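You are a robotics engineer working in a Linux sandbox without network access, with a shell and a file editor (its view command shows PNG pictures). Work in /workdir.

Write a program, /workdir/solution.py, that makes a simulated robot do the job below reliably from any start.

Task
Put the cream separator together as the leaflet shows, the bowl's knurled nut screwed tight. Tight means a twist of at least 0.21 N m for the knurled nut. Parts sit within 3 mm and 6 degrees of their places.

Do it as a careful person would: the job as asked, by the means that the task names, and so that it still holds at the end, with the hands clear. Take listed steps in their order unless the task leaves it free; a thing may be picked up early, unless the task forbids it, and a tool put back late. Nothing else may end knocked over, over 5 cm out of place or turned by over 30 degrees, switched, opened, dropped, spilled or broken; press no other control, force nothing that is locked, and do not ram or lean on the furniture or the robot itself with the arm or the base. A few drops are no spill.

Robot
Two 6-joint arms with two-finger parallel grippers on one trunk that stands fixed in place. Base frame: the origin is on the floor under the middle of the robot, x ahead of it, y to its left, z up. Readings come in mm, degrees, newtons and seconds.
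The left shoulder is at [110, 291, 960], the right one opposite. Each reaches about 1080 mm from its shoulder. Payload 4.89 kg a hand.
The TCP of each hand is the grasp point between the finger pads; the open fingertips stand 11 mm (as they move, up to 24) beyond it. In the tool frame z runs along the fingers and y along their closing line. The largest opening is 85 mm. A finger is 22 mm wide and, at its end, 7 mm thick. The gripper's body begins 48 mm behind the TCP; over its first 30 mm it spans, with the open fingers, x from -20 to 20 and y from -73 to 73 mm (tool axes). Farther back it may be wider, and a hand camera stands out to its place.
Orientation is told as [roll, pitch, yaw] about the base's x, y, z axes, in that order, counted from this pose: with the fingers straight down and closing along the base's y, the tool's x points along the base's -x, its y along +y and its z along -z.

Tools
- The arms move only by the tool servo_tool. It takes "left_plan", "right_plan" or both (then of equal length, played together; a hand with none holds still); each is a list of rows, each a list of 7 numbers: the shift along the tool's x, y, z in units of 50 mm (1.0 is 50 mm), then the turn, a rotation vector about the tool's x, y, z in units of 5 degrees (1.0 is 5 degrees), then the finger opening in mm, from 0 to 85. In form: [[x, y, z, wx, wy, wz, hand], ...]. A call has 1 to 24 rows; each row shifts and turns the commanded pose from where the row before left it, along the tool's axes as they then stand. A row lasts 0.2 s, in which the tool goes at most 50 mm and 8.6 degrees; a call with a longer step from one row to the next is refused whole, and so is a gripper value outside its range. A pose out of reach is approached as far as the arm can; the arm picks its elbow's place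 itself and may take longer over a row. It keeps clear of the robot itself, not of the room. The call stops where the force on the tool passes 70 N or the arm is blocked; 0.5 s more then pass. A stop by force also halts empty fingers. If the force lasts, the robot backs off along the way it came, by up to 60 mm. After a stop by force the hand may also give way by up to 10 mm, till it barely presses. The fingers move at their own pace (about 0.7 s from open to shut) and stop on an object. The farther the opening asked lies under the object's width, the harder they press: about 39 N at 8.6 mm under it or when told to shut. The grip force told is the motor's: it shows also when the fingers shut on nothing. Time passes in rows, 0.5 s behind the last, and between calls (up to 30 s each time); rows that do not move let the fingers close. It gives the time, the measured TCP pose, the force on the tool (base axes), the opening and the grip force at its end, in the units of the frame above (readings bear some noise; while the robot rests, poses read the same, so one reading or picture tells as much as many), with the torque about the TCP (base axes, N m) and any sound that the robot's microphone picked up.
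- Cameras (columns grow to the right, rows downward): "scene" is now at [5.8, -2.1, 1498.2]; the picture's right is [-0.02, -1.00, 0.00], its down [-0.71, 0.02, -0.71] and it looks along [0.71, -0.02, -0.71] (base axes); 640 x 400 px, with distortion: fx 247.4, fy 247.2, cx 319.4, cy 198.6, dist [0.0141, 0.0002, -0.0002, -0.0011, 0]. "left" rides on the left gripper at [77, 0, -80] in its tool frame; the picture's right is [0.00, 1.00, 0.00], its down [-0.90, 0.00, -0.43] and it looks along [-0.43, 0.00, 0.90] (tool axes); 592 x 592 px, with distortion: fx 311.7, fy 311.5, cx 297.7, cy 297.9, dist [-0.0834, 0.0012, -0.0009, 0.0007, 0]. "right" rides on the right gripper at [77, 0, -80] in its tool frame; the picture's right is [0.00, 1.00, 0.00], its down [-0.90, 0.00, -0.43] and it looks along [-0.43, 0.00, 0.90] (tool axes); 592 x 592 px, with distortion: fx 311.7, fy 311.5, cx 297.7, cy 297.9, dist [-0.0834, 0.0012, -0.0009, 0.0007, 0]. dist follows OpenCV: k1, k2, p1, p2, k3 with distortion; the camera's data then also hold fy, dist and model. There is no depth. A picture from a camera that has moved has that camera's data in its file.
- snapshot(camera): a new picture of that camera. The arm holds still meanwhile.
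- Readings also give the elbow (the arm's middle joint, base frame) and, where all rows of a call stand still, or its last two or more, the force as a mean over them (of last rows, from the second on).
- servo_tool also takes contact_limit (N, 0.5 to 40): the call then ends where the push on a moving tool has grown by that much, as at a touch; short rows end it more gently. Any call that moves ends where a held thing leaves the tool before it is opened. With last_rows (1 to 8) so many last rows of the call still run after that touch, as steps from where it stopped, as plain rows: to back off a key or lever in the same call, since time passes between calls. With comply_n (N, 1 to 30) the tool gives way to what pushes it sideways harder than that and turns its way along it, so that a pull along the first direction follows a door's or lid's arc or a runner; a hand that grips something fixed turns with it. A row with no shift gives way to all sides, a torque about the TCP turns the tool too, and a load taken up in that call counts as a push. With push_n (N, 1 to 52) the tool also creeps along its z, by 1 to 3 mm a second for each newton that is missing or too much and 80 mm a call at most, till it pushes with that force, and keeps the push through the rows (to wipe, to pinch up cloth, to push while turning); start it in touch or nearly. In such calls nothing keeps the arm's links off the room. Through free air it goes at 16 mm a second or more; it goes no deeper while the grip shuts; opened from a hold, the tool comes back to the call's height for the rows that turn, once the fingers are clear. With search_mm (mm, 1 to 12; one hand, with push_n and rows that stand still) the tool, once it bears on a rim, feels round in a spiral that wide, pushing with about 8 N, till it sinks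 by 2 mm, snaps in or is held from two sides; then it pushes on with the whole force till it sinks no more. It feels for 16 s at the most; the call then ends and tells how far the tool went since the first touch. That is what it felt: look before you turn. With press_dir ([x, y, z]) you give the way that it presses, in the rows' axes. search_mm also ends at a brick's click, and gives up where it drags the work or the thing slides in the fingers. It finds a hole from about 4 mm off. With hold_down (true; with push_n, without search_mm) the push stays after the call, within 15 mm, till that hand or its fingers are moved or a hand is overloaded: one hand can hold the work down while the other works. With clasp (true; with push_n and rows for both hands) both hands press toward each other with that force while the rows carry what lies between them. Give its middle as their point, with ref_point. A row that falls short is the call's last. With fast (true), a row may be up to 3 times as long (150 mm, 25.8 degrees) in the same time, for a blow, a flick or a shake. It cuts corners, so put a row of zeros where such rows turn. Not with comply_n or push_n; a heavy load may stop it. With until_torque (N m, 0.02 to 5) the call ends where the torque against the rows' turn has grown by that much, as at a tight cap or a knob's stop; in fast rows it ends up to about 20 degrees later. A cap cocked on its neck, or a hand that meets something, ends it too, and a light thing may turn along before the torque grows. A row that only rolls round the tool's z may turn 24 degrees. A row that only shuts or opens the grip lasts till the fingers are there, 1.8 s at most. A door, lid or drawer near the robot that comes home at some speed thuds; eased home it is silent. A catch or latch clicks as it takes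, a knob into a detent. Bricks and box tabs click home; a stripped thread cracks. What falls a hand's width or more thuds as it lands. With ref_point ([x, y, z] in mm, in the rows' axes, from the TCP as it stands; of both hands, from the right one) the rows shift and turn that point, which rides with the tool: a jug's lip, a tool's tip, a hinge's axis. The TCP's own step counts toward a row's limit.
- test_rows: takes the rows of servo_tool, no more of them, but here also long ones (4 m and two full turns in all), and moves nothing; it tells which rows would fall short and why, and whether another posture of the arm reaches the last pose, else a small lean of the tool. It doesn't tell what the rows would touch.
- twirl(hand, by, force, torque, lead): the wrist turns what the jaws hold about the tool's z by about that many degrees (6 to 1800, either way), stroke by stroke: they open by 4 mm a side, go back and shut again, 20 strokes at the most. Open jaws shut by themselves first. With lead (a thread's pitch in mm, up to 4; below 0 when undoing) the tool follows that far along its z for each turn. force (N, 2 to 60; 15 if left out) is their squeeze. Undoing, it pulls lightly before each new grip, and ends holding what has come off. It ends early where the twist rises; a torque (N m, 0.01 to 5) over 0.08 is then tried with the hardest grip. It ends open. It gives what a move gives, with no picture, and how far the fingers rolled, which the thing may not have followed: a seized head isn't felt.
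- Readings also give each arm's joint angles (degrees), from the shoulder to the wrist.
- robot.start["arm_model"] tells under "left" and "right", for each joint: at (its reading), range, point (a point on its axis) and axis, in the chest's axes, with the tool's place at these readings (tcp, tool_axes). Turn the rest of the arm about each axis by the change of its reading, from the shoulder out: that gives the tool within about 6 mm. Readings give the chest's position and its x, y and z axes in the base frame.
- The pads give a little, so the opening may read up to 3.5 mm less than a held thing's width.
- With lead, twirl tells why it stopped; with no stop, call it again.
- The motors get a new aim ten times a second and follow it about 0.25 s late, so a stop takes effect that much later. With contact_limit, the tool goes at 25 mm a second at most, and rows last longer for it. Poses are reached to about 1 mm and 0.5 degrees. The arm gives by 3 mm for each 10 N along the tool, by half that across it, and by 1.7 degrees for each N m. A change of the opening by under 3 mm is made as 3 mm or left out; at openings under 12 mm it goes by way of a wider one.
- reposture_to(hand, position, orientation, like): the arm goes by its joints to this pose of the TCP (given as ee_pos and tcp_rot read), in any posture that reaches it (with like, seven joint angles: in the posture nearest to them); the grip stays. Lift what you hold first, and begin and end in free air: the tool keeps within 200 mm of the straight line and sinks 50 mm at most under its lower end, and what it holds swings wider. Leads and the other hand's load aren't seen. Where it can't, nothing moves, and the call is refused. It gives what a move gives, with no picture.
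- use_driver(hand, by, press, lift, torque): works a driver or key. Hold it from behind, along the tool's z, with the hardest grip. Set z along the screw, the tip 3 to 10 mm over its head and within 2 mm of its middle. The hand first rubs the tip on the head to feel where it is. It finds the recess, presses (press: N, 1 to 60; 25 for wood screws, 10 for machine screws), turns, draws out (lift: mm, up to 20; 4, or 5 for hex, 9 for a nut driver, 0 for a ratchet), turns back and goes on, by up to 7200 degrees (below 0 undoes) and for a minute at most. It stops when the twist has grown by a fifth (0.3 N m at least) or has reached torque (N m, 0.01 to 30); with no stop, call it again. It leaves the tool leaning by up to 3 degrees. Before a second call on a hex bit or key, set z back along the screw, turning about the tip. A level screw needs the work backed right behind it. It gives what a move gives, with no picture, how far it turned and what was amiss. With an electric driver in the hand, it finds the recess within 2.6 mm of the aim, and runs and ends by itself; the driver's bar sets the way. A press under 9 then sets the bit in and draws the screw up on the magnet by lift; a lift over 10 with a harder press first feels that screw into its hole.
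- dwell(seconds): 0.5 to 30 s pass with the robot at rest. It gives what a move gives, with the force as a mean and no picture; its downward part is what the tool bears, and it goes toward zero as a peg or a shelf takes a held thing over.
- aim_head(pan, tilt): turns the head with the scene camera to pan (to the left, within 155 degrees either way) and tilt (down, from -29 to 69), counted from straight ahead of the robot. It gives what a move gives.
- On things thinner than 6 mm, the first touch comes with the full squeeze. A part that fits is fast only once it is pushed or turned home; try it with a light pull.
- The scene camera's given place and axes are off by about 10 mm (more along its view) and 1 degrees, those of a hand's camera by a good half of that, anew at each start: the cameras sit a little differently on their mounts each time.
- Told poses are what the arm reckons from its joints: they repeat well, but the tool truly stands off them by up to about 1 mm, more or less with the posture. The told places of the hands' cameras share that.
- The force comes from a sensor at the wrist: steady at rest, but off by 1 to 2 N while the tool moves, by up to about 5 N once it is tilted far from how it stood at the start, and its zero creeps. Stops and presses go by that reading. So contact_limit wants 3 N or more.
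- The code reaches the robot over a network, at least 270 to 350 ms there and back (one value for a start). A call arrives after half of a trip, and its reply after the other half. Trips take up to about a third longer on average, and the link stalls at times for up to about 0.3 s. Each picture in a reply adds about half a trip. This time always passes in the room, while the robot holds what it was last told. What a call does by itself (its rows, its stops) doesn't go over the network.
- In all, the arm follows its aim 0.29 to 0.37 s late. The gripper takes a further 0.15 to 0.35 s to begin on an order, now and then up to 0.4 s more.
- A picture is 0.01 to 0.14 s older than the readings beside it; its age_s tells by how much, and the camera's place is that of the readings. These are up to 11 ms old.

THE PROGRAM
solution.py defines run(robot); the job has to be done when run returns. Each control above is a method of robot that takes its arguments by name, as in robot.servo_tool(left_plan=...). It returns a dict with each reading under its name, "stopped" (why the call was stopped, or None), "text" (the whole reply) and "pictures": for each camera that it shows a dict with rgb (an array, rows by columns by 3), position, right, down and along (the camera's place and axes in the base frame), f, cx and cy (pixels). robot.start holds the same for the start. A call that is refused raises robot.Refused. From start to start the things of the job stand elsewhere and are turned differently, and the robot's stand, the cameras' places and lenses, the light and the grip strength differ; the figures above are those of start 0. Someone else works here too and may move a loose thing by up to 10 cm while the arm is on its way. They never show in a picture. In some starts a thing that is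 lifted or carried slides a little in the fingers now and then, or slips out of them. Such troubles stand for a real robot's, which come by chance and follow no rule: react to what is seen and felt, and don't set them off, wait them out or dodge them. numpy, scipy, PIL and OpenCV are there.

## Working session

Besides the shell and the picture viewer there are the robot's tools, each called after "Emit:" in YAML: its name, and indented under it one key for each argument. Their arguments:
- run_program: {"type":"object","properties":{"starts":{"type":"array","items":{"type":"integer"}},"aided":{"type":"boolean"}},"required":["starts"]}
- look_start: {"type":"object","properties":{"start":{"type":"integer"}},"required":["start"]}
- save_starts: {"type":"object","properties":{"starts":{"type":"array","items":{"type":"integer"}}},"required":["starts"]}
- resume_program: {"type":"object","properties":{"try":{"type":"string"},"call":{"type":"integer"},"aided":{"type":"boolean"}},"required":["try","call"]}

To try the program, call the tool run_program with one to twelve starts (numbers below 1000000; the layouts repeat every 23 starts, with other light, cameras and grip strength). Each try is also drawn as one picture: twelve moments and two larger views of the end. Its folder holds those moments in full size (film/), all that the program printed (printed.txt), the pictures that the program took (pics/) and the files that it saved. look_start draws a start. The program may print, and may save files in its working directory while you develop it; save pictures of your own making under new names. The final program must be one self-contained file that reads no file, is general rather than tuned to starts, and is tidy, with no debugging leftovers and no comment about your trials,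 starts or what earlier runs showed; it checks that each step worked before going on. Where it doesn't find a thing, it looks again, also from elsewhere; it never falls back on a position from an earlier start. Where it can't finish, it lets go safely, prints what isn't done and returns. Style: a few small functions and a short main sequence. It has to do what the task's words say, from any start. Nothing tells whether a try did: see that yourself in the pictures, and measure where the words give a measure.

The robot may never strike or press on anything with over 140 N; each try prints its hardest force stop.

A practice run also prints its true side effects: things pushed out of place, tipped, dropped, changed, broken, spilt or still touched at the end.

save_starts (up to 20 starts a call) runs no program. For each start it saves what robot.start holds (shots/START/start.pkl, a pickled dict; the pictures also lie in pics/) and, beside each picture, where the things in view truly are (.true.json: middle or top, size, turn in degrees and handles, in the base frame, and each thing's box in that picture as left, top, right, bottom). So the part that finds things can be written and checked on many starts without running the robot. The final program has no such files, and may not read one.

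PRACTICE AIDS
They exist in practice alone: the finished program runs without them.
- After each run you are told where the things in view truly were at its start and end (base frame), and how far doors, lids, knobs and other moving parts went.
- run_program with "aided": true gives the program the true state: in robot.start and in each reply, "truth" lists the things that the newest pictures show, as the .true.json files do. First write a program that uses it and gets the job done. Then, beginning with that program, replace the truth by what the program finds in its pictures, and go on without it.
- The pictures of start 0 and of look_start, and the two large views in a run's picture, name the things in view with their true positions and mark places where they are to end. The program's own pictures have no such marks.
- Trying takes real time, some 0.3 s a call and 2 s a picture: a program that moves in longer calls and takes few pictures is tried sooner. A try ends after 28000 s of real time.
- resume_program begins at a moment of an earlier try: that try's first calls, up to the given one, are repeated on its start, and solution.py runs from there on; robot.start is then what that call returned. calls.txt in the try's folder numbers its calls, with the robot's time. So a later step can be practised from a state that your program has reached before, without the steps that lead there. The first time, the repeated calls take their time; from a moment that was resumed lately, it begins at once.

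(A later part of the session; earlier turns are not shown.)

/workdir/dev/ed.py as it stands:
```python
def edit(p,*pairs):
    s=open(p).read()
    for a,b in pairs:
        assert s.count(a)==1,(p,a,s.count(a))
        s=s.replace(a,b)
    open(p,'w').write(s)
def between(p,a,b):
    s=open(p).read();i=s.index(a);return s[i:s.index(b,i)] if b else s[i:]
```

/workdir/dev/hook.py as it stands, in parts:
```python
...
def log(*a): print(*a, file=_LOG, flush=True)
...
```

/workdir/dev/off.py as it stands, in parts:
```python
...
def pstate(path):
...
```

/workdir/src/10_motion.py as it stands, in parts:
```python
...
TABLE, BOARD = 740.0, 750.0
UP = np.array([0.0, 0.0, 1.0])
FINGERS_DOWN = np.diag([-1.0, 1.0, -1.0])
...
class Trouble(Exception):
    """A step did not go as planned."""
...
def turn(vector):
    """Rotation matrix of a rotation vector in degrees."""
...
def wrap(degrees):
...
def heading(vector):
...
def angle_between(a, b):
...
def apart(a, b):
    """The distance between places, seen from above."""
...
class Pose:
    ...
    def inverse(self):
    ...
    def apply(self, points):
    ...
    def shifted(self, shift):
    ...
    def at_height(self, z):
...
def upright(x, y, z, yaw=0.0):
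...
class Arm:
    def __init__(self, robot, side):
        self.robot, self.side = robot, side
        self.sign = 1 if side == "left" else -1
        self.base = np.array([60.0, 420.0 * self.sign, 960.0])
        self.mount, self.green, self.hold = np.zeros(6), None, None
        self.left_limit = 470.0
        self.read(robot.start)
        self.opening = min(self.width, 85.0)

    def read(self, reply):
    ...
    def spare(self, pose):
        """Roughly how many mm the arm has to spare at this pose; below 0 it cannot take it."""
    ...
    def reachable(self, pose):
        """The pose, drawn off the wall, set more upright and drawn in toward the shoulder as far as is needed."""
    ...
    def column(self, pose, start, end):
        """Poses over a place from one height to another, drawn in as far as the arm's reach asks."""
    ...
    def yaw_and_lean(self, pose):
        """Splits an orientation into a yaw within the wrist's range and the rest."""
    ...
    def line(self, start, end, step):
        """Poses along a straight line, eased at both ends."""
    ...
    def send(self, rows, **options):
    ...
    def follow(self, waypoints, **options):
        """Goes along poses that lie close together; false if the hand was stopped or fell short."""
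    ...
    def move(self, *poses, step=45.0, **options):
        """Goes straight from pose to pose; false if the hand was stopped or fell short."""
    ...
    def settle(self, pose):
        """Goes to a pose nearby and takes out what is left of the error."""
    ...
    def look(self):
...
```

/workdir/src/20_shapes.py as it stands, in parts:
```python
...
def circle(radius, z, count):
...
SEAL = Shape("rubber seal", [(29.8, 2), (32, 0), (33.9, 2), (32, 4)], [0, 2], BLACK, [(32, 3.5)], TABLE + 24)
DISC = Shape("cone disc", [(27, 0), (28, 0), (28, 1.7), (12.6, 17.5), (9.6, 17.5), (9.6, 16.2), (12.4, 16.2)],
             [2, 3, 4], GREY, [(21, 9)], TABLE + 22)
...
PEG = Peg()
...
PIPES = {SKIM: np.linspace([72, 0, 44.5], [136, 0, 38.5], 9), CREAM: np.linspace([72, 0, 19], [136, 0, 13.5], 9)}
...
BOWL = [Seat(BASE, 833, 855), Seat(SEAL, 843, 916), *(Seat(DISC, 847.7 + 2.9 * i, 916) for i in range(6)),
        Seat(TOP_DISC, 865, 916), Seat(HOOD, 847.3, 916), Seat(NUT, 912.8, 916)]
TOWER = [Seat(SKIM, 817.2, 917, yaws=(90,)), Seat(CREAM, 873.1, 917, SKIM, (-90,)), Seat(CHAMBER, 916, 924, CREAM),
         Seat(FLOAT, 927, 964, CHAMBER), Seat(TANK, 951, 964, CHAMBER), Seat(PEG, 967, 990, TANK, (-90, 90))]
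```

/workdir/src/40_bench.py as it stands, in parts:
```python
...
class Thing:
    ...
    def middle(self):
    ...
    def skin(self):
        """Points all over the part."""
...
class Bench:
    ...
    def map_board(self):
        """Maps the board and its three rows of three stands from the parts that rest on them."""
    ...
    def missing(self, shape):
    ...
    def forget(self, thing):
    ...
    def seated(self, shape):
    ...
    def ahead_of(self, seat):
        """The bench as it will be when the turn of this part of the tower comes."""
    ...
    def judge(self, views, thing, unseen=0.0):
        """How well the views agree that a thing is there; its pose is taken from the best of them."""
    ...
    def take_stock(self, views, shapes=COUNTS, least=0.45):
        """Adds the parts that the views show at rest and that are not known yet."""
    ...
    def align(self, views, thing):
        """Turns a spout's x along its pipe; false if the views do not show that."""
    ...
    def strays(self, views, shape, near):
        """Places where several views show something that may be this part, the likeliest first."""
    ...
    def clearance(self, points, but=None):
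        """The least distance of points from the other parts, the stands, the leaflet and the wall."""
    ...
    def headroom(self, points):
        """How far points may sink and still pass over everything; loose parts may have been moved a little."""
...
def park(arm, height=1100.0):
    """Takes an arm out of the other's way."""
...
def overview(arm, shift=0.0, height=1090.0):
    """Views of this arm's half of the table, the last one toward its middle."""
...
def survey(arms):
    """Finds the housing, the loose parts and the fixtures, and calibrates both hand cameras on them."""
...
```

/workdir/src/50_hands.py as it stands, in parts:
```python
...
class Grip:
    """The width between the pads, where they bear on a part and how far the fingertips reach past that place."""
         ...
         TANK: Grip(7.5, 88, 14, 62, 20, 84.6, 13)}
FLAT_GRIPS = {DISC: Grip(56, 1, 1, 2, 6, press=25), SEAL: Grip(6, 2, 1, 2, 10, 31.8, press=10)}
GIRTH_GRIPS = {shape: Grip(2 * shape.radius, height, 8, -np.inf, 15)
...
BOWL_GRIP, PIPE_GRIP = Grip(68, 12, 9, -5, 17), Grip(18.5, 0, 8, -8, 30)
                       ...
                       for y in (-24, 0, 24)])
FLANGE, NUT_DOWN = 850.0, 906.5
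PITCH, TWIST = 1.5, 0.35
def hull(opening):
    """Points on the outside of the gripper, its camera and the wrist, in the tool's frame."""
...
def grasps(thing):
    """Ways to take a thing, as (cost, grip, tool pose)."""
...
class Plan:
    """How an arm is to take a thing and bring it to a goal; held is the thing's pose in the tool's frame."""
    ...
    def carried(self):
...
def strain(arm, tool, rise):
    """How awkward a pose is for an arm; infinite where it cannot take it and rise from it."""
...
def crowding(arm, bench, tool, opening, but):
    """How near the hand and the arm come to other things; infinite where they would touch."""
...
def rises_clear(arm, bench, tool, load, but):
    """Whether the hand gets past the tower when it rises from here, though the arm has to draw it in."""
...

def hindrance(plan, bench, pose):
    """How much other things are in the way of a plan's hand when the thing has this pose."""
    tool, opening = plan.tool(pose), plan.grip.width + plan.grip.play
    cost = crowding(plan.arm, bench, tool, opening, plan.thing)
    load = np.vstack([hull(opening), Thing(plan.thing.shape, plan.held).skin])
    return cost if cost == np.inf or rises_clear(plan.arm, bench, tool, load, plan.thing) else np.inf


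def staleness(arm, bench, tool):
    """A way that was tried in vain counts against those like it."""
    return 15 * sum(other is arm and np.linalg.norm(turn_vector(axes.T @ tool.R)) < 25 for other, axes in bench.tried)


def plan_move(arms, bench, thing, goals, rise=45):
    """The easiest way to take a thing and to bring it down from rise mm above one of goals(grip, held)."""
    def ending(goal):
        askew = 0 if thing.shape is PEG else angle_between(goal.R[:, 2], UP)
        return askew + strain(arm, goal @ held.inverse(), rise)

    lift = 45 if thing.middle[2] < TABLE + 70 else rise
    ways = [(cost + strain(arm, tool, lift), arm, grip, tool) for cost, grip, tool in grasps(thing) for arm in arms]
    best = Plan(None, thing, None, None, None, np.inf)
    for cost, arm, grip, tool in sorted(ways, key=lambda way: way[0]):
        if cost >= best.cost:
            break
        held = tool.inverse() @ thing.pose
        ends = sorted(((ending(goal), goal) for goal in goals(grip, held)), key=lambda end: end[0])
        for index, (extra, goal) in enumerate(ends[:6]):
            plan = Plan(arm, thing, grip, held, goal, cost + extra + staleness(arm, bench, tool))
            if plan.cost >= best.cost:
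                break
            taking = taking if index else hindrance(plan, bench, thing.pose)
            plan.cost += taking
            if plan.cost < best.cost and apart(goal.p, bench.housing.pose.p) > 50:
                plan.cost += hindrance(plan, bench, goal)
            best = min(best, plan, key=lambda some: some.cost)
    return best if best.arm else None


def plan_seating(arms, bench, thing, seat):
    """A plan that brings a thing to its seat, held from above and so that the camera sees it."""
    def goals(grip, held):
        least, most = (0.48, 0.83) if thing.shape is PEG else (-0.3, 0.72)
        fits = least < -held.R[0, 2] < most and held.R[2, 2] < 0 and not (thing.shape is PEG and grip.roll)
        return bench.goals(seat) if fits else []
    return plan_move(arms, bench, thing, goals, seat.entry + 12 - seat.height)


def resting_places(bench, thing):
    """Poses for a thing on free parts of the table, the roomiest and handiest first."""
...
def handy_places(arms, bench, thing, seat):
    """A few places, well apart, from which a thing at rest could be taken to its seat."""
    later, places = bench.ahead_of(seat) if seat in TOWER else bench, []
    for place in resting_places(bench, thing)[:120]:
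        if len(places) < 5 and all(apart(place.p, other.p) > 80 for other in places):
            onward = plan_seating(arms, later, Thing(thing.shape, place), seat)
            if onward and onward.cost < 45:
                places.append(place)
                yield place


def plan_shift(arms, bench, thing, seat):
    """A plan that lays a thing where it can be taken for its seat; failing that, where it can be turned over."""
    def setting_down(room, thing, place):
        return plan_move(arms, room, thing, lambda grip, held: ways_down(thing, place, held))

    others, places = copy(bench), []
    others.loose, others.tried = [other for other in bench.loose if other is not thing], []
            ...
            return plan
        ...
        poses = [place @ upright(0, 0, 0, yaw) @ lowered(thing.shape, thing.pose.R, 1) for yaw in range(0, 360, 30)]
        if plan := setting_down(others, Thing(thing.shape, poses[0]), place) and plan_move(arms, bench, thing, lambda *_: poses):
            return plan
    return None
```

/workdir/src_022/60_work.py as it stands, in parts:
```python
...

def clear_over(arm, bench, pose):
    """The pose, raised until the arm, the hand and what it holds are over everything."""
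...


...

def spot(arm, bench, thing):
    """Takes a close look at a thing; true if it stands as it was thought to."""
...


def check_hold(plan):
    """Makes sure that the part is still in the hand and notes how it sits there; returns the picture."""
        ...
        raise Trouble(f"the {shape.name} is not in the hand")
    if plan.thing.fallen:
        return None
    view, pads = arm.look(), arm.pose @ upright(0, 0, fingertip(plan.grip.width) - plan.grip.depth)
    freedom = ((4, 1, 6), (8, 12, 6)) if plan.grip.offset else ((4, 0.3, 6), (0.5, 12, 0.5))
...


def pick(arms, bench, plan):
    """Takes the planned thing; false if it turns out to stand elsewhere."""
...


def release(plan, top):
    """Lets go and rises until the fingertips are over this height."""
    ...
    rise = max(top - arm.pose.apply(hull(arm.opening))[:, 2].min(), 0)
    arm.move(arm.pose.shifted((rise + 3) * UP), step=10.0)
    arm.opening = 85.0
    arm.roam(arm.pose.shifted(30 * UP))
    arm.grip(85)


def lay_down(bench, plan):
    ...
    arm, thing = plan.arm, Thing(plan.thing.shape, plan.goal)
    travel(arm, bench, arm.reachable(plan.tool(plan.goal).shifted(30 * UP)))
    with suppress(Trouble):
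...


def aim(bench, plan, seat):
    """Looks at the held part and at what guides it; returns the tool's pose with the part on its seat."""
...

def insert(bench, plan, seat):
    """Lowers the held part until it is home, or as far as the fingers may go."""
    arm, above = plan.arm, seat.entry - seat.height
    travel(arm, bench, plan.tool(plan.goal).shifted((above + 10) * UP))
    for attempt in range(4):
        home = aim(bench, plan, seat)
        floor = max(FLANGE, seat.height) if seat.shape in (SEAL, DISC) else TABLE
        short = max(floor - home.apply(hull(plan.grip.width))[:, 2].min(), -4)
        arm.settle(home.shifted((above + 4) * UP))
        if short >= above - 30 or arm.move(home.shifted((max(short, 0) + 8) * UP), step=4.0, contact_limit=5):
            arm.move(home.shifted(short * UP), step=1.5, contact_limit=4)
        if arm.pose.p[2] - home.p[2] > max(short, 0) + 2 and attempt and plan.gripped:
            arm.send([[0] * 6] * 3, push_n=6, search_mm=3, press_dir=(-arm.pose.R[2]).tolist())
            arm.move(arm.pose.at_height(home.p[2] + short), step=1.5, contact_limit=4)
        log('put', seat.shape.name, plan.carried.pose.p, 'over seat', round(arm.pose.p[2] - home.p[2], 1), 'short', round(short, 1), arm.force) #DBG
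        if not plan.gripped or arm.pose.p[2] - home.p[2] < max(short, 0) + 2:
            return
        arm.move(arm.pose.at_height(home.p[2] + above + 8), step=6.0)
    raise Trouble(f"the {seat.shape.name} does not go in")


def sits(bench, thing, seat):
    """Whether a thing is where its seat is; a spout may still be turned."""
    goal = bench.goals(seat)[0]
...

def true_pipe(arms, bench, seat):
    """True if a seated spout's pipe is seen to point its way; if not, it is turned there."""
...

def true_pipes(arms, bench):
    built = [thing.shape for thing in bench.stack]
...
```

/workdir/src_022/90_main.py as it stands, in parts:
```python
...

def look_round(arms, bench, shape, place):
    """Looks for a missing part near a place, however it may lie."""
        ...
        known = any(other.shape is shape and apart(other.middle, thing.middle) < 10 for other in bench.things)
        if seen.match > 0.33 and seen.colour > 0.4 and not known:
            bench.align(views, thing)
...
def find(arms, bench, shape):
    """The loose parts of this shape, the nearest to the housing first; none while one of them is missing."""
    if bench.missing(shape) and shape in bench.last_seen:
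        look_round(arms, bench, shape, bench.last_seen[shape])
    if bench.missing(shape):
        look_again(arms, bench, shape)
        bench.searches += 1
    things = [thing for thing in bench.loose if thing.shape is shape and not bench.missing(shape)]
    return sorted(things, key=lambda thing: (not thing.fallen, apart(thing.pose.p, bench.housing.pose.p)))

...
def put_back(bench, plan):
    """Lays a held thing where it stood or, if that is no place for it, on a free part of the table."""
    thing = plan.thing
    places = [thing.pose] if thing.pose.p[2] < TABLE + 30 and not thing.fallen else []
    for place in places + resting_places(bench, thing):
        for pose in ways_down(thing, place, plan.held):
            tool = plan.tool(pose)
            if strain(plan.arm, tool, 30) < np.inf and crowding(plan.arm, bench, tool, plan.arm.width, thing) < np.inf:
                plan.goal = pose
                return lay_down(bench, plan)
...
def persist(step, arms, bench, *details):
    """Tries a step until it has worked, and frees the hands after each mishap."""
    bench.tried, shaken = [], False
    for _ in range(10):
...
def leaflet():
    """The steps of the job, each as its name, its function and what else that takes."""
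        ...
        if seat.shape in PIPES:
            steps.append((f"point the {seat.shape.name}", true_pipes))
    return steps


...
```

```bash
cd /workdir && python3 - <<'EOF'
import sys; sys.path.insert(0,'dev')
from ed import *
p='src/50_hands.py'
edit(p,
('Grip(56, 1, 1, 2, 6, press=25), SEAL: Grip(6, 2, 1, 2, 10, 31.8, press=10)','Grip(56, 1, 1, 3, 6, press=25), SEAL: Grip(6, 2, 1, 3, 10, 31.8, press=10)'),
(between(p,'def hindrance','def staleness'),
'''def hindrance(plan, bench, pose):
    """How much other things are in the way of a plan's hand when the thing has this pose."""
    tool, opening = plan.tool(pose), plan.grip.width + plan.grip.play
    cost = crowding(plan.arm, bench, tool, opening, plan.thing)
    load = np.vstack([hull(opening), Thing(plan.thing.shape, plan.held).skin])
    return cost if cost < np.inf and rises_clear(plan.arm, bench, tool, load, plan.thing) else np.inf


'''),
(between(p,'def plan_move','def plan_seating'),
'''def plan_move(arms, bench, thing, goals, rise=45):
    """The easiest way to take a thing and to bring it down from rise mm above one of goals(grip, held)."""
    def ending(goal):
        askew = 0 if thing.shape is PEG else angle_between(goal.R[:, 2], UP)
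        return replace(plan, goal=goal, cost=plan.cost + askew + strain(arm, plan.tool(goal), rise))

    lift = 45 if thing.middle[2] < TABLE + 70 else rise
    ways = [(cost + strain(arm, tool, lift), arm, grip, tool) for cost, grip, tool in grasps(thing) for arm in arms]
    best = Plan(None, thing, None, None, None, np.inf)
    for cost, arm, grip, tool in sorted(ways, key=lambda way: way[0]):
        if cost >= best.cost:
            break
        plan = Plan(arm, thing, grip, tool.inverse() @ thing.pose, None, cost + staleness(arm, bench, tool))
        plans = sorted(map(ending, goals(grip, plan.held)), key=lambda some: some.cost)[:6]
        taking = hindrance(plan, bench, thing.pose) if plans and plans[0].cost < best.cost else np.inf
        for plan in plans:
            plan.cost += taking
            if plan.cost < best.cost and apart(plan.goal.p, bench.housing.pose.p) > 50:
                plan.cost += hindrance(plan, bench, plan.goal)
            best = plan if plan.cost < best.cost else best
    return best if best.arm else None


'''),
('''        if plan := setting_down(others, Thing(thing.shape, poses[0]), place) and plan_move(arms, bench, thing, lambda *_: poses):
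            return plan
''','''        plan = plan_move(arms, bench, thing, lambda grip, held: poses)
        if plan and setting_down(others, Thing(thing.shape, plan.goal), place):
            return plan
'''))

p='src/60_work.py'
edit(p,
(between(p,'def clear_over','def spot'),
'''def clear_height(arm, bench, pose):
    """How low the hand may come down over a pose with the arm, itself and its load still over everything."""
    load, z = hull(arm.opening), CEILING
    if arm.hold:
        load = np.vstack([load, Thing(arm.hold.thing.shape, arm.hold.held).skin])
    while z > pose.p[2]:
        over = arm.reachable(pose.at_height(z))
        links = (arm.links(over)[:, None] + circle(45, -40, 6)).reshape(-1, 3)
        room = bench.headroom(np.vstack([over.apply(load), links]))
        if room < 3:
            return z + min(-room, 50)
        z -= min(room, 50)
    return pose.p[2]


def clear_over(arm, bench, pose):
    return arm.reachable(pose.at_height(clear_height(arm, bench, pose)))


def travel(arm, bench, goal):
    """Goes up, across and down to the goal, as high as is needed to pass over everything."""
    places, way = [arm.pose] + arm.line(arm.pose, goal, 40), []
    heights = [clear_height(arm, bench, pose) for pose in places]
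    levels = np.maximum(heights[:-1], heights[1:])
    levels = np.minimum(np.maximum.accumulate(levels), np.maximum.accumulate(levels[::-1])[::-1])
    for pose, start, end in zip(places, [arm.pose.p[2], *levels], [*levels, heights[-1]]):
        way += arm.column(pose, start, end)
    if not arm.follow(way):
        raise Trouble("the hand lost its load or did not get through")
    if arm.pose.p[2] > goal.p[2] + 3 and not arm.follow(arm.column(goal, arm.pose.p[2], goal.p[2]) + [goal], contact_limit=10):
        raise Trouble("the hand lost its load or met something on its way down")


'''),
('''    if plan.thing.fallen:
        return None
    view, pads''','''    view, pads'''),
(between(p,'def pick(','def release'),
'''def take(plan, tool):
    """Closes the fingers on the planned thing and lifts it; for a flat one, they first press on the ground."""
    arm, thing, grip = plan.arm, plan.thing, plan.grip
    arm.settle(tool)
    if grip.press:
        arm.move(tool.shifted(-8 * UP), step=1.0, contact_limit=3)
        arm.send([[0] * 6] * 4, push_n=grip.press, press_dir=(-arm.pose.R[2]).tolist())
    arm.grip(grip.width - 12)
    held = arm.pose.inverse() @ thing.pose
    plan.held = held.shifted([0, plan.held.p[1] - held.p[1], 0])
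    arm.hold = plan
    arm.move(arm.pose.shifted((30 + 0.4 * grip.press) * UP), step=6.0)
    if arm.reply["stopped"] or not plan.gripped:
        raise Trouble(f"the {thing.shape.name} did not come up")
    if not thing.fallen:
        check_hold(plan)


def pick(arms, bench, plan):
    """Takes the planned thing; false if it turns out to stand elsewhere."""
    arm, thing, grip = plan.arm, plan.thing, plan.grip
    log('plan', thing.shape.name, arm.side, round(thing.tilt), *arm.yaw_and_lean(plan.tool(thing.pose)), '->', *arm.yaw_and_lean(plan.tool(plan.goal)), plan.goal.p, round(Thing(thing.shape, plan.goal).tilt), 'cost', round(plan.cost), grip.width) #DBG
    park(arms[arm is arms[0]])
    tool = plan.tool(thing.pose)
    rise = max(thing.skin[:, 2].max() - tool.apply(hull(grip.width))[:, 2].min(), 0) + 8
    arm.opening = 85.0
    travel(arm, bench, arm.reachable(tool.shifted((rise + 20) * UP)))
    if not thing.fallen and not spot(arm, bench, thing):
        return False
    tool = plan.tool(thing.pose)
    bench.forget(thing)
    bench.tried.append((arm, tool.R))
    arm.grip(grip.width + grip.play)
    ahead = tool @ upright(0, 0, -35) if thing.fallen else tool.shifted(rise * UP)
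    if not arm.move(ahead, tool, step=5.0, contact_limit=5):
        raise Trouble(f"the fingers met something on the way to the {thing.shape.name}")
    take(plan, tool)
    return True


'''),
('''    arm.move(arm.pose.shifted((rise + 3) * UP), step=10.0)
    arm.opening = 85.0
''','''    if not arm.move(arm.reachable(arm.pose.shifted((rise + 3) * UP)), step=10.0):
        raise Trouble(f"the hand did not come away from the {plan.thing.shape.name}")
    arm.opening = 85.0
'''),
(between(p,'''    travel(arm, bench, arm.reachable(plan.tool(plan.goal).shifted(30 * UP)))''','def aim('),
'''    bench.used.append(plan.goal.p)
    travel(arm, bench, arm.reachable(plan.tool(plan.goal).shifted(30 * UP)))
    if not plan.thing.fallen:
        with suppress(Trouble):
            check_hold(plan)
    arm.move(*(plan.tool(plan.goal).shifted(rise * UP) for rise in (22, -4)), step=2.0, contact_limit=3)
    if arm.pose.p[2] > plan.tool(plan.goal).p[2] + 12:
        raise Trouble(f"something is in the way of the {thing.shape.name}")
    bench.loose.append(thing)
    if plan.thing.fallen:
        bench.forget(thing)
    release(plan, thing.skin[:, 2].max())


'''),
(between(p,'def insert(','def sits('),
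'''def insert(bench, plan, seat):
    """Lowers the held part until it is home, or as far as the fingers may go."""
    arm, above = plan.arm, seat.entry - seat.height
    floor = {SEAL: FLANGE if plan.grip.roll else FLANGE + 7, DISC: max(FLANGE, seat.height)}.get(seat.shape, TABLE)
    travel(arm, bench, plan.tool(plan.goal).shifted((above + 10) * UP))
    for attempt in range(4):
        home = aim(bench, plan, seat)
        short = max(floor - home.apply(hull(plan.grip.width))[:, 2].min(), -4)
        deep = home.p[2] + max(short, 0) + (5 if seat.shape is PEG else 2)
        arm.settle(home.shifted((above + 4) * UP))
        if short >= above - 30 or arm.move(home.shifted((max(short, 0) + 8) * UP), step=4.0, contact_limit=5):
            arm.move(home.shifted(short * UP), step=1.5, contact_limit=4)
        if arm.pose.p[2] > deep and attempt and plan.gripped:
            arm.send([[0] * 6] * 3, push_n=6, search_mm=3, press_dir=(-arm.pose.R[2]).tolist())
            arm.move(arm.pose.at_height(home.p[2] + short), step=1.5, contact_limit=4)
        log('put', seat.shape.name, plan.carried.pose.p, 'over seat', round(arm.pose.p[2] - home.p[2], 1), 'short', round(short, 1), arm.force) #DBG
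        if not plan.gripped or arm.pose.p[2] <= deep:
            return
        arm.move(arm.pose.at_height(home.p[2] + above + 8), step=6.0)
    raise Trouble(f"the {seat.shape.name} does not go in")


'''),
(between(p,'def true_pipe(','def true_pipes'),
'''def on_pipe(seat, goal, yaw):
    """The tool's pose on a seated spout's pipe that points this way; it leans outward, away from the tank."""
    return upright(*goal.p, yaw) @ PIPE_GRIP.tool(180, 20).shifted(PIPES[seat.shape][5])


def turn_pipe(arm, seat, goal, yaw):
    """Takes a spout by its pipe and turns it to its goal."""
    way = [on_pipe(seat, goal, angle) for angle in np.linspace(yaw, heading(goal.R[:, 0]), 6)]
    arm.grip(PIPE_GRIP.width + PIPE_GRIP.play)
    if not arm.move(way[0] @ upright(0, 0, -50), way[0], step=5.0, contact_limit=5):
        raise Trouble(f"the fingers met something on the way to the pipe of the {seat.shape.name}")
    arm.grip(PIPE_GRIP.width - 4)
    arm.move(*way, step=3.0, contact_limit=8)
    arm.grip(PIPE_GRIP.width + PIPE_GRIP.play)
    arm.move(arm.pose @ upright(0, 0, -70), step=10.0)


def true_pipe(arms, bench, seat):
    """True if a seated spout's pipe is seen to point its way; if not, it is turned there."""
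    spout, goal = bench.seated(seat.shape), bench.goals(seat)[0]
    due = heading(goal.R[:, 0])
    arm, other = arms if due > 0 else arms[::-1]
    park(other)
    arm.opening = 85.0
    travel(arm, bench, arm.reachable(on_pipe(seat, goal, due) @ upright(0, 0, -70)))
    if not bench.align([arm.look()], spout):
        raise Trouble(f"the pipe of the {seat.shape.name} is not seen")
    error = wrap(heading(spout.pose.R[:, 0]) - due)
    if abs(error) > 2.5:
        turn_pipe(arm, seat, goal, due + error)
    return abs(error) <= 2.5


'''))
edit('src/50_hands.py',('FLANGE, NUT_DOWN = 850.0, 906.5','FLANGE, NUT_DOWN, CEILING = 850.0, 906.5, 1250.0'))

p='src/90_main.py'
p='src/60_work.py' if 'def look_round' in open('src/60_work.py').read() else p
print(p)
EOF
grep -n "^def \|^# --" src/90_main.py
```

```text
src/90_main.py
3:# ---------------------------------------------------------------- finding what is missing
5:def views_round(arms, bench, shape, place):
18:def as_at_rest(thing):
28:def look_round(arms, bench, shape, place):
47:def look_again(arms, bench, shape):
62:def find(arms, bench, shape):
73:# ---------------------------------------------------------------- the job
75:def put_back(bench, plan):
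88:def recover(arms, bench):
100:def shift_aside(arms, bench, thing, seat):
109:def make_way(arms, bench, seat):
116:def install(arms, bench, seat):
138:def persist(step, arms, bench, *details):
155:def leaflet():
166:def run(robot):
```

```bash
cd /workdir && python3 - <<'EOF'
import sys; sys.path.insert(0,'dev')
from ed import *
p='src/90_main.py'
edit(p,
('if seen.match > 0.33 and seen.colour > 0.4 and not known:','if seen.match > (0.33 if seen.colour > 0.4 else 0.45) and seen.colour > 0.15 and not known:'),
(between(p,'def look_again','def find'),
'''def review(arms, bench):
    """Looks the whole table over from new places and brings the list of loose parts up to date."""
    views, height = [], max(1060, *(thing.skin[:, 2].max() + 60 for thing in bench.things))
    for arm in arms:
        park(arm, height)
    for arm in arms:
        views += overview(arm, 60 * np.sin(2.4 * bench.searches + 0.5), height)
        park(arm, height)
    bench.searches += 1
    for thing in [thing for thing in bench.loose if not thing.fallen and bench.judge(views, thing, unseen=1) < 0.35]:
        bench.forget(thing)
    bench.take_stock(views)
    return views


'''),
(between(p,'''    if bench.missing(shape) and shape in bench.last_seen''','''    things = [thing for thing in bench.loose if thing.shape is shape and'''),
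'''    if bench.missing(shape) and shape in bench.last_seen:
        look_round(arms, bench, shape, bench.last_seen[shape])
    if bench.missing(shape):
        for place in bench.strays(review(arms, bench), shape, bench.last_seen.get(shape, bench.housing.middle))[:3]:
            if bench.missing(shape):
                look_round(arms, bench, shape, place)
'''),
('''    places = [thing.pose] if thing.pose.p[2] < TABLE + 30 and not thing.fallen else []
    for place in places + resting_places(bench, thing):
''','''    fresh = thing.pose.p[2] < TABLE + 30 and not thing.fallen and not bench.used
    for place in [thing.pose] * int(fresh) + resting_places(bench, thing):
'''),
('''            if strain(plan.arm, tool, 30) < np.inf and crowding(plan.arm, bench, tool, plan.arm.width, thing) < np.inf:
''','''            if strain(plan.arm, plan.tool(pose), 30) < np.inf and hindrance(plan, bench, pose) < np.inf:
'''),
('''            tool = plan.tool(pose)
''',''),
(between(p,'def recover','def shift_aside'),
'''def recover(arms, bench):
    """Frees the hands after a mishap; where an empty hand was stopped, something may have been moved."""
    bumped = any(arm.reply["stopped"] and not arm.hold for arm in arms)
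    for arm in arms:
        if arm.hold and arm.width > arm.hold.grip.width - 3.5:
            put_back(bench, arm.hold)
        elif arm.hold:
            bench.last_seen[arm.hold.thing.shape], arm.hold = arm.hold.carried.middle, None
        if arm.pose.p[2] < 1090:
            arm.move(arm.reachable(arm.pose.shifted(60 * UP)), step=10.0, contact_limit=15)
        arm.grip(85)
    if bumped:
        review(arms, bench)


'''),
('bench.tried, shaken = [], False','bench.tried, bench.used, shaken = [], [], False'),
('''            steps.append((f"point the {seat.shape.name}", true_pipes))
    return steps
''','''            steps.append((f"point the {seat.shape.name}", true_pipes))
    return steps + [("check that both pipes still point their ways", true_pipes)]
'''),
(between(p,'def run(robot):',None),
'''def let_go(arm):
    """Sets down what the hand may still hold, and takes the hand away."""
    with suppress(Trouble, arm.robot.Refused):
        if arm.hold:
            arm.move(arm.pose.at_height(TABLE), step=3.0, contact_limit=4)
            release(arm.hold, arm.pose.p[2] + 30)
        park(arm)


def run(robot):
    arms, steps = [Arm(robot, side) for side in ("left", "right")], leaflet()
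    try:
        bench = survey(arms)
        while steps:
            _, step, *details = steps[0]
            persist(step, arms, bench, *details)
            steps.pop(0)
        print("The separator is put together.")
    except (Trouble, robot.Refused) as trouble:
        print(f"Stopped, as {trouble}. Not done:", ", ".join(name for name, *_ in steps))
    for arm in arms:
        let_go(arm)
'''))
edit('src/10_motion.py',('''        self.read(robot.start)
''','''        self.read({"stopped": None, **robot.start})
'''))
EOF
python3 dev/lint.py; python3 -c "
import pickle;d=pickle.load(open('shots/0/start.pkl','rb'));print([k for k in d])"
```

```text
unused globals {'run', 'AllRound'}
unused methods set() unused attrs set()
long [198, 842, 1068, 1180, 1383] lines 1831
big [('hunt', 23), ('survey', 24), ('screw_nut', 25)]
['stopped', 'text', 'time', 'left_ee_pos', 'left_tcp_rot', 'left_force', 'left_moment', 'left_grip_width', 'left_gripper_force', 'left_joint angles', 'left_elbow', 'right_ee_pos', 'right_tcp_rot', 'right_force', 'right_moment', 'right_grip_width', 'right_gripper_force', 'right_joint angles', 'right_elbow', 'chest position', 'chest axes', 'head pan, tilt', 'pictures', 'arm_model']
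```

```bash
cd /workdir && sed -i 's/self.read({"stopped": None, \*\*robot.start})/self.read(robot.start)/' src/10_motion.py && cat > dev/dry.py <<'EOF'
from off import *
def upgrade(bench,first=None):
    for k,v in dict(last_seen={},tried=[],used=[],searches=0).items():
        if not hasattr(bench,k): setattr(bench,k,v)
    if first is None: bench.map_board()
    else: bench.stands,bench.to_board=first.stands,first.to_board
def state(run,n=None):
    S=sorted(glob.glob(f'/workdir/runs/{run}/state_*.pkl'));arms,b0=pstate(S[0])[:2];upgrade(b0)
    if n is None: return arms,b0
    arms,bench=pstate(f'/workdir/runs/{run}/state_{n:04d}.pkl')[:2];upgrade(bench,b0);return arms,bench
def desc(plan):
    a=plan.arm;y0,l0=a.yaw_and_lean(plan.tool(plan.thing.pose));y1,l1=a.yaw_and_lean(plan.tool(plan.goal))
    return f"{plan.thing.shape.name.split()[-2 if plan.thing.shape in PIPES else -1]}:{a.side[0]} y{y0:.0f} l{-l0[1]:.0f}>{-l1[1]:.0f} c{plan.cost:.0f}"
class Kin:
    """fake robot: plain kinematics, checks row limits and clearance in travel"""
    Refused=RuntimeError
    def __init__(s,arms,bench): s.arms={a.side:a for a in arms};s.bench=bench;s.rows=0;s.worst=99;s.top=0;s.gap=99;s.check=False;s.slow=0
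    def servo_tool(s,**kw):
        side='left' if 'left_plan' in kw else 'right';a=s.arms[side];p=a.pose;plan=kw[side+'_plan'];assert 1<=len(plan)<=24
        load=hull(a.opening)
        if a.hold: load=np.vstack([load,Thing(a.hold.thing.shape,a.hold.held).skin])
        for r in plan:
            assert np.linalg.norm(r[:3])<=1.0001 and np.linalg.norm(r[3:6])*5<=8.6,r
            p=p@Pose(np.array(r[:3])*50,turn(np.array(r[3:6])*5));s.rows+=1;s.worst=min(s.worst,a.spare(p));s.top=max(s.top,p.p[2])
            if 'contact_limit' in kw: s.slow+=np.linalg.norm(r[:3])*2
            if s.check: s.gap=min(s.gap,s.bench.clearance(p.apply(load)),s.bench.clearance(a.links(p))-45)
        e=Rotation.from_matrix(p.R@FINGERS_DOWN).as_euler('xyz',degrees=True)
        return {side+'_tcp_rot':e,side+'_ee_pos':p.p,side+'_force':[0,0,0],side+'_moment':[0,0,0],side+'_grip_width':plan[-1][6],'stopped':None}
def sim(arms,bench,plan,up):
    arm=plan.arm;K=arm.robot;K.check=True;park(arms[arm is arms[0]]);tool=plan.tool(plan.thing.pose);arm.opening=85.
    rise=max(plan.thing.skin[:,2].max()-tool.apply(hull(plan.grip.width))[:,2].min(),0)+28
    travel(arm,bench,arm.reachable(tool.shifted(rise*UP)));K.check=False;arm.opening=plan.grip.width
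    arm.move(tool);arm.hold=plan;bench.loose.remove(plan.thing);arm.move(arm.pose.shifted(30*UP));K.check=True
    travel(arm,bench,arm.reachable(plan.tool(plan.goal).shifted(up*UP)));K.check=False;arm.move(plan.tool(plan.goal));arm.hold=None;arm.move(arm.reachable(arm.pose.shifted((up+plan.thing.shape.height/2+20)*UP)))
def note(K,out,name):
    if K.worst<0: out.append(f'{name} spare {K.worst:.0f}')
    if K.gap<6: out.append(f'{name} GAP {K.gap:.0f}')
    K.worst=K.gap=99
def bring(arms,bench,thing,seat,out,shift_only=False):
    K=arms[0].robot
    for k in range(4):
        t=time.time();plan=None if shift_only else plan_seating(arms,bench,thing,seat)
        if plan:
            if time.time()-t>4: out.append(f'{seat.shape.name} {time.time()-t:.0f}s')
            if plan.cost>22 or seat.shape is PEG or thing.fallen: out.append(desc(plan))
            sim(arms,bench,plan,seat.entry-seat.height+10);note(K,out,seat.shape.name);return plan
        plan=plan_shift(arms,bench,thing,seat)
        out.append('SHIFT '+(desc(plan)+f' to {Thing(thing.shape,plan.goal).middle[:2].round()} t{Thing(thing.shape,plan.goal).tilt:.0f}' if plan else thing.shape.name+' IMPOSSIBLE')+f' {time.time()-t:.0f}s')
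        if not plan: bench.loose.remove(thing);return
        sim(arms,bench,plan,30);note(K,out,'shift');thing=Thing(thing.shape,plan.goal)
        if thing.shape is not PEG and thing.tilt<60: thing=Thing(thing.shape,upright(*thing.middle[:2],TABLE,heading(thing.pose.R[:,0])))
        bench.loose.append(thing)
        if shift_only: return
def dry(arms,bench):
    out=[];K=Kin(arms,bench)
    for a in arms: a.robot=K
    for seat in BOWL+TOWER:
        if seat is TOWER[0]:
            for s in TOWER[1:]:
                th=find(arms,bench,s.shape)[0]
                if not plan_seating(arms,bench.ahead_of(s),th,s): bring(arms,bench,th,s,out,True)
        plan=bring(arms,bench,find(arms,bench,seat.shape)[0],seat,out)
        bench.stack.append(Thing(seat.shape,plan.goal if plan else bench.goals(seat)[0]))
    K.check=True
    for seat in TOWER[:2]:
        goal=bench.goals(seat)[0];due=heading(goal.R[:,0]);arm,other=arms if due>0 else arms[::-1];park(other);arm.opening=85.
        travel(arm,bench,arm.reachable(on_pipe(seat,goal,due)@upright(0,0,-70)));note(K,out,'pipe')
    for a in arms: park(a)
    note(K,out,'park')
    return out+[f'rows {K.rows} slow {K.slow:.0f}s top {K.top:.0f}']
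if __name__=='__main__':
  for d in sys.argv[1:]:
    arms,bench=state(d);t=time.time()
    try: print(d,len(bench.loose),' | '.join(dry(arms,bench)),f'cpu {time.time()-t:.0f}',flush=True)
    except Exception as e:
        import traceback;print(d,traceback.format_exc()[-400:])
EOF
cd dev; export OMP_NUM_THREADS=1; (python3 dry.py 021_start{1,2,3,5,6,7,8,12,15,18,19} > /tmp/d1.txt 2>&1 &) ; python3 dry.py 022_start{0,4,9,10,11,13,14,17,20,21,22} > /tmp/d2.txt 2>&1; sleep 20; cat /tmp/d1.txt /tmp/d2.txt
```

```text
021_start1 ^^^^^^^^^^^^^^^^^^^^^^^^^^^^^^^^^^^^^^^^^^^^^^^^^^^^^^^^^^^^^^^^^^
  File "/workdir/src/40_bench.py", line 300, in view_from
    return arm.look()
           ~~~~~~~~^^
  File "/workdir/src/10_motion.py", line 236, in look
    return View(self.robot.snapshot(camera=self.side)["pictures"][self.side], self)
                ^^^^^^^^^^^^^^^^^^^
AttributeError: 'Kin' object has no attribute 'snapshot'

021_start2 17 peg:l y174 l-35>54 c26 | rows 1177 slow 28s top 1199 cpu 14
021_start3 17 nut:r y50 l18>18 c25 | SHIFT peg:l y115 l-0>0 c19 to [810. 440.] t89 4s | cream:r y40 l30>30 c37 | peg:l y180 l-35>54 c42 | rows 1357 slow 28s top 1199 cpu 19
021_start5 17 SHIFT peg:l y45 l0>0 c20 to [810. 440.] t89 14s | peg:l y180 l-35>54 c42 | rows 1297 slow 24s top 1199 cpu 32
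021_start6 17 SHIFT peg:l y-74 l0>-0 c5 to [670. 440.] t89 3s | peg:l y0 l-35>54 c14 | rows 1323 slow 30s top 1199 cpu 16
021_start7 17 SHIFT peg:l y99 l-20>-20 c21 to [810. 520.] t89 3s | peg:l y180 l-35>54 c25 | rows 1220 slow 27s top 1199 cpu 18
021_start8 17 hood:l y90 l18>18 c25 | SHIFT peg:l y110 l10>10 c13 to [843. 385.] t89 5s | peg:l y-150 l-35>54 c24 | rows 1233 slow 27s top 1199 cpu 17
021_start12 17 base:l y70 l24>24 c29 | float:l y-30 l30>30 c45 | peg:l y-157 l-35>54 c42 | rows 1263 slow 29s top 1199 cpu 12
021_start15 17 SHIFT peg:l y-22 l-10>-10 c42 to [ 800. -230.] t89 4s | peg:r y-90 l-35>54 c21 | rows 1188 slow 29s top 1199 cpu 15
021_start18 17 hood:l y80 l18>18 c23 | peg:l y-105 l-35>54 c20 | rows 1183 slow 27s top 1199 cpu 11
021_start19 17 SHIFT peg:l y56 l10>10 c9 to [677. 465.] t89 2s | peg:l y-30 l-35>54 c16 | rows 1268 slow 20s top 1199 cpu 14
022_start0 17 SHIFT peg:r y-2 l0>0 c28 to [ 800. -270.] t89 5s | shift GAP 0 | cream:r y0 l18>18 c23 | peg:r y-90 l-35>54 c20 | rows 1309 slow 29s top 1199 cpu 20
022_start4 17 SHIFT peg:l y29 l10>10 c6 to [710. 440.] t89 3s | peg:l y-0 l-35>54 c29 | rows 1172 slow 25s top 1199 cpu 19
022_start9 17 peg:l y-103 l-35>54 c20 | rows 1102 slow 25s top 1199 cpu 13
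022_start10 17 float GAP 6 | peg:l y-137 l-35>54 c23 | rows 1124 slow 24s top 1199 cpu 14
022_start11 17 hood:l y60 l30>30 c34 | SHIFT peg:l y85 l30>30 c17 to [763. 505.] t89 4s | peg:l y-150 l-35>54 c38 | rows 1252 slow 24s top 1199 cpu 21
022_start13 17 peg:l y124 l-35>54 c23 | rows 1173 slow 25s top 1199 cpu 14
022_start14 17 cream:r y-6 l24>24 c29 | peg:l y149 l-35>54 c40 | rows 1247 slow 21s top 1199 cpu 11
022_start17 17 nut:r y140 l-0>-0 c31 | SHIFT peg:l y96 l0>0 c25 to [810. 520.] t89 2s | cream:r y86 l30>30 c39 | peg:l y180 l-35>54 c33 | rows 1309 slow 26s top 1199 cpu 16
022_start20 17 SHIFT peg:l y97 l20>20 c39 to [810. 440.] t89 4s | peg:l y180 l-35>54 c42 | rows 1255 slow 31s top 1199 cpu 15
022_start21 17 SHIFT cream:r y31 l24>24 c28 to [ 880. -200.] t0 3s | SHIFT peg:l y69 l0>0 c19 to [810. 440.] t89 4s | peg:l y180 l-35>54 c42 | rows 1416 slow 30s top 1199 cpu 19
022_start22 17 SHIFT peg:l y-22 l15>15 c33 to [810. 480.] t89 6s | shift GAP -24 | peg:l y180 l-35>54 c31 | rows 1333 slow 24s top 1199 cpu 19
```

```bash
cd /workdir && python3 - <<'EOF'
import sys; sys.path.insert(0,'dev')
from ed import *
edit('src/50_hands.py',('''    for place in resting_places(bench, thing)[:120]:
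''','''    for rank, place in enumerate(resting_places(bench, thing)[:150]):
'''),('onward.cost < 45','onward.cost < 25 + rank / 4'))
EOF
cd dev; cat > t_gap.py <<'EOF'
from dry import *
for run in sys.argv[1:]:
    arms,bench=state(run);K=Kin(arms,bench)
    for a in arms: a.robot=K
    bench.stack+=[Thing(s.shape,bench.goals(s)[0]) for s in BOWL];bench.loose=[t for t in bench.loose if t.shape in [s.shape for s in TOWER]]
    peg=next(t for t in bench.loose if t.shape is PEG);print(peg.pose.p,peg.pose.apply(PEG.HEAD),bench.housing.pose.p,bench.left_end)
    plan=plan_shift(arms,bench,peg,TOWER[-1]);print(desc(plan))
    old=K.servo_tool
    def st(**kw):
        a=plan.arm;p=a.pose
        for r in kw.get(a.side+'_plan',[]):
            p=p@Pose(np.array(r[:3])*50,turn(np.array(r[3:6])*5));g=[bench.clearance(p.apply(hull(a.opening))),bench.clearance(a.links(p))-45,bench.clearance(Thing(PEG,p@a.hold.held).skin) if a.hold else 99]
            if min(g)<8 and K.check: print(p.p,np.round(g),a.hold is not None)
        return old(**kw)
    K.servo_tool=st;sim(arms,bench,plan,30)
EOF
python3 t_gap.py 022_start22 022_start0
```

```text
[874.71  81.09 746.06] [976.66  39.81 747.2 ] [749.97  -0.56 740.  ] 648.0
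peg:l y-23 l5>5 c26
[807.95 109.39 746.06] [698.01 112.67 747.2 ] [750.15  -0.4  740.  ] 648.0
peg:r y-2 l0>0 c28
[733.11 115.74 808.72] [ 0. 56. 99.] False
[733.11 115.74 808.72] [ 0. 56. 99.] False
[733.11 115.74 808.72] [ 0. 56. 99.] False
```

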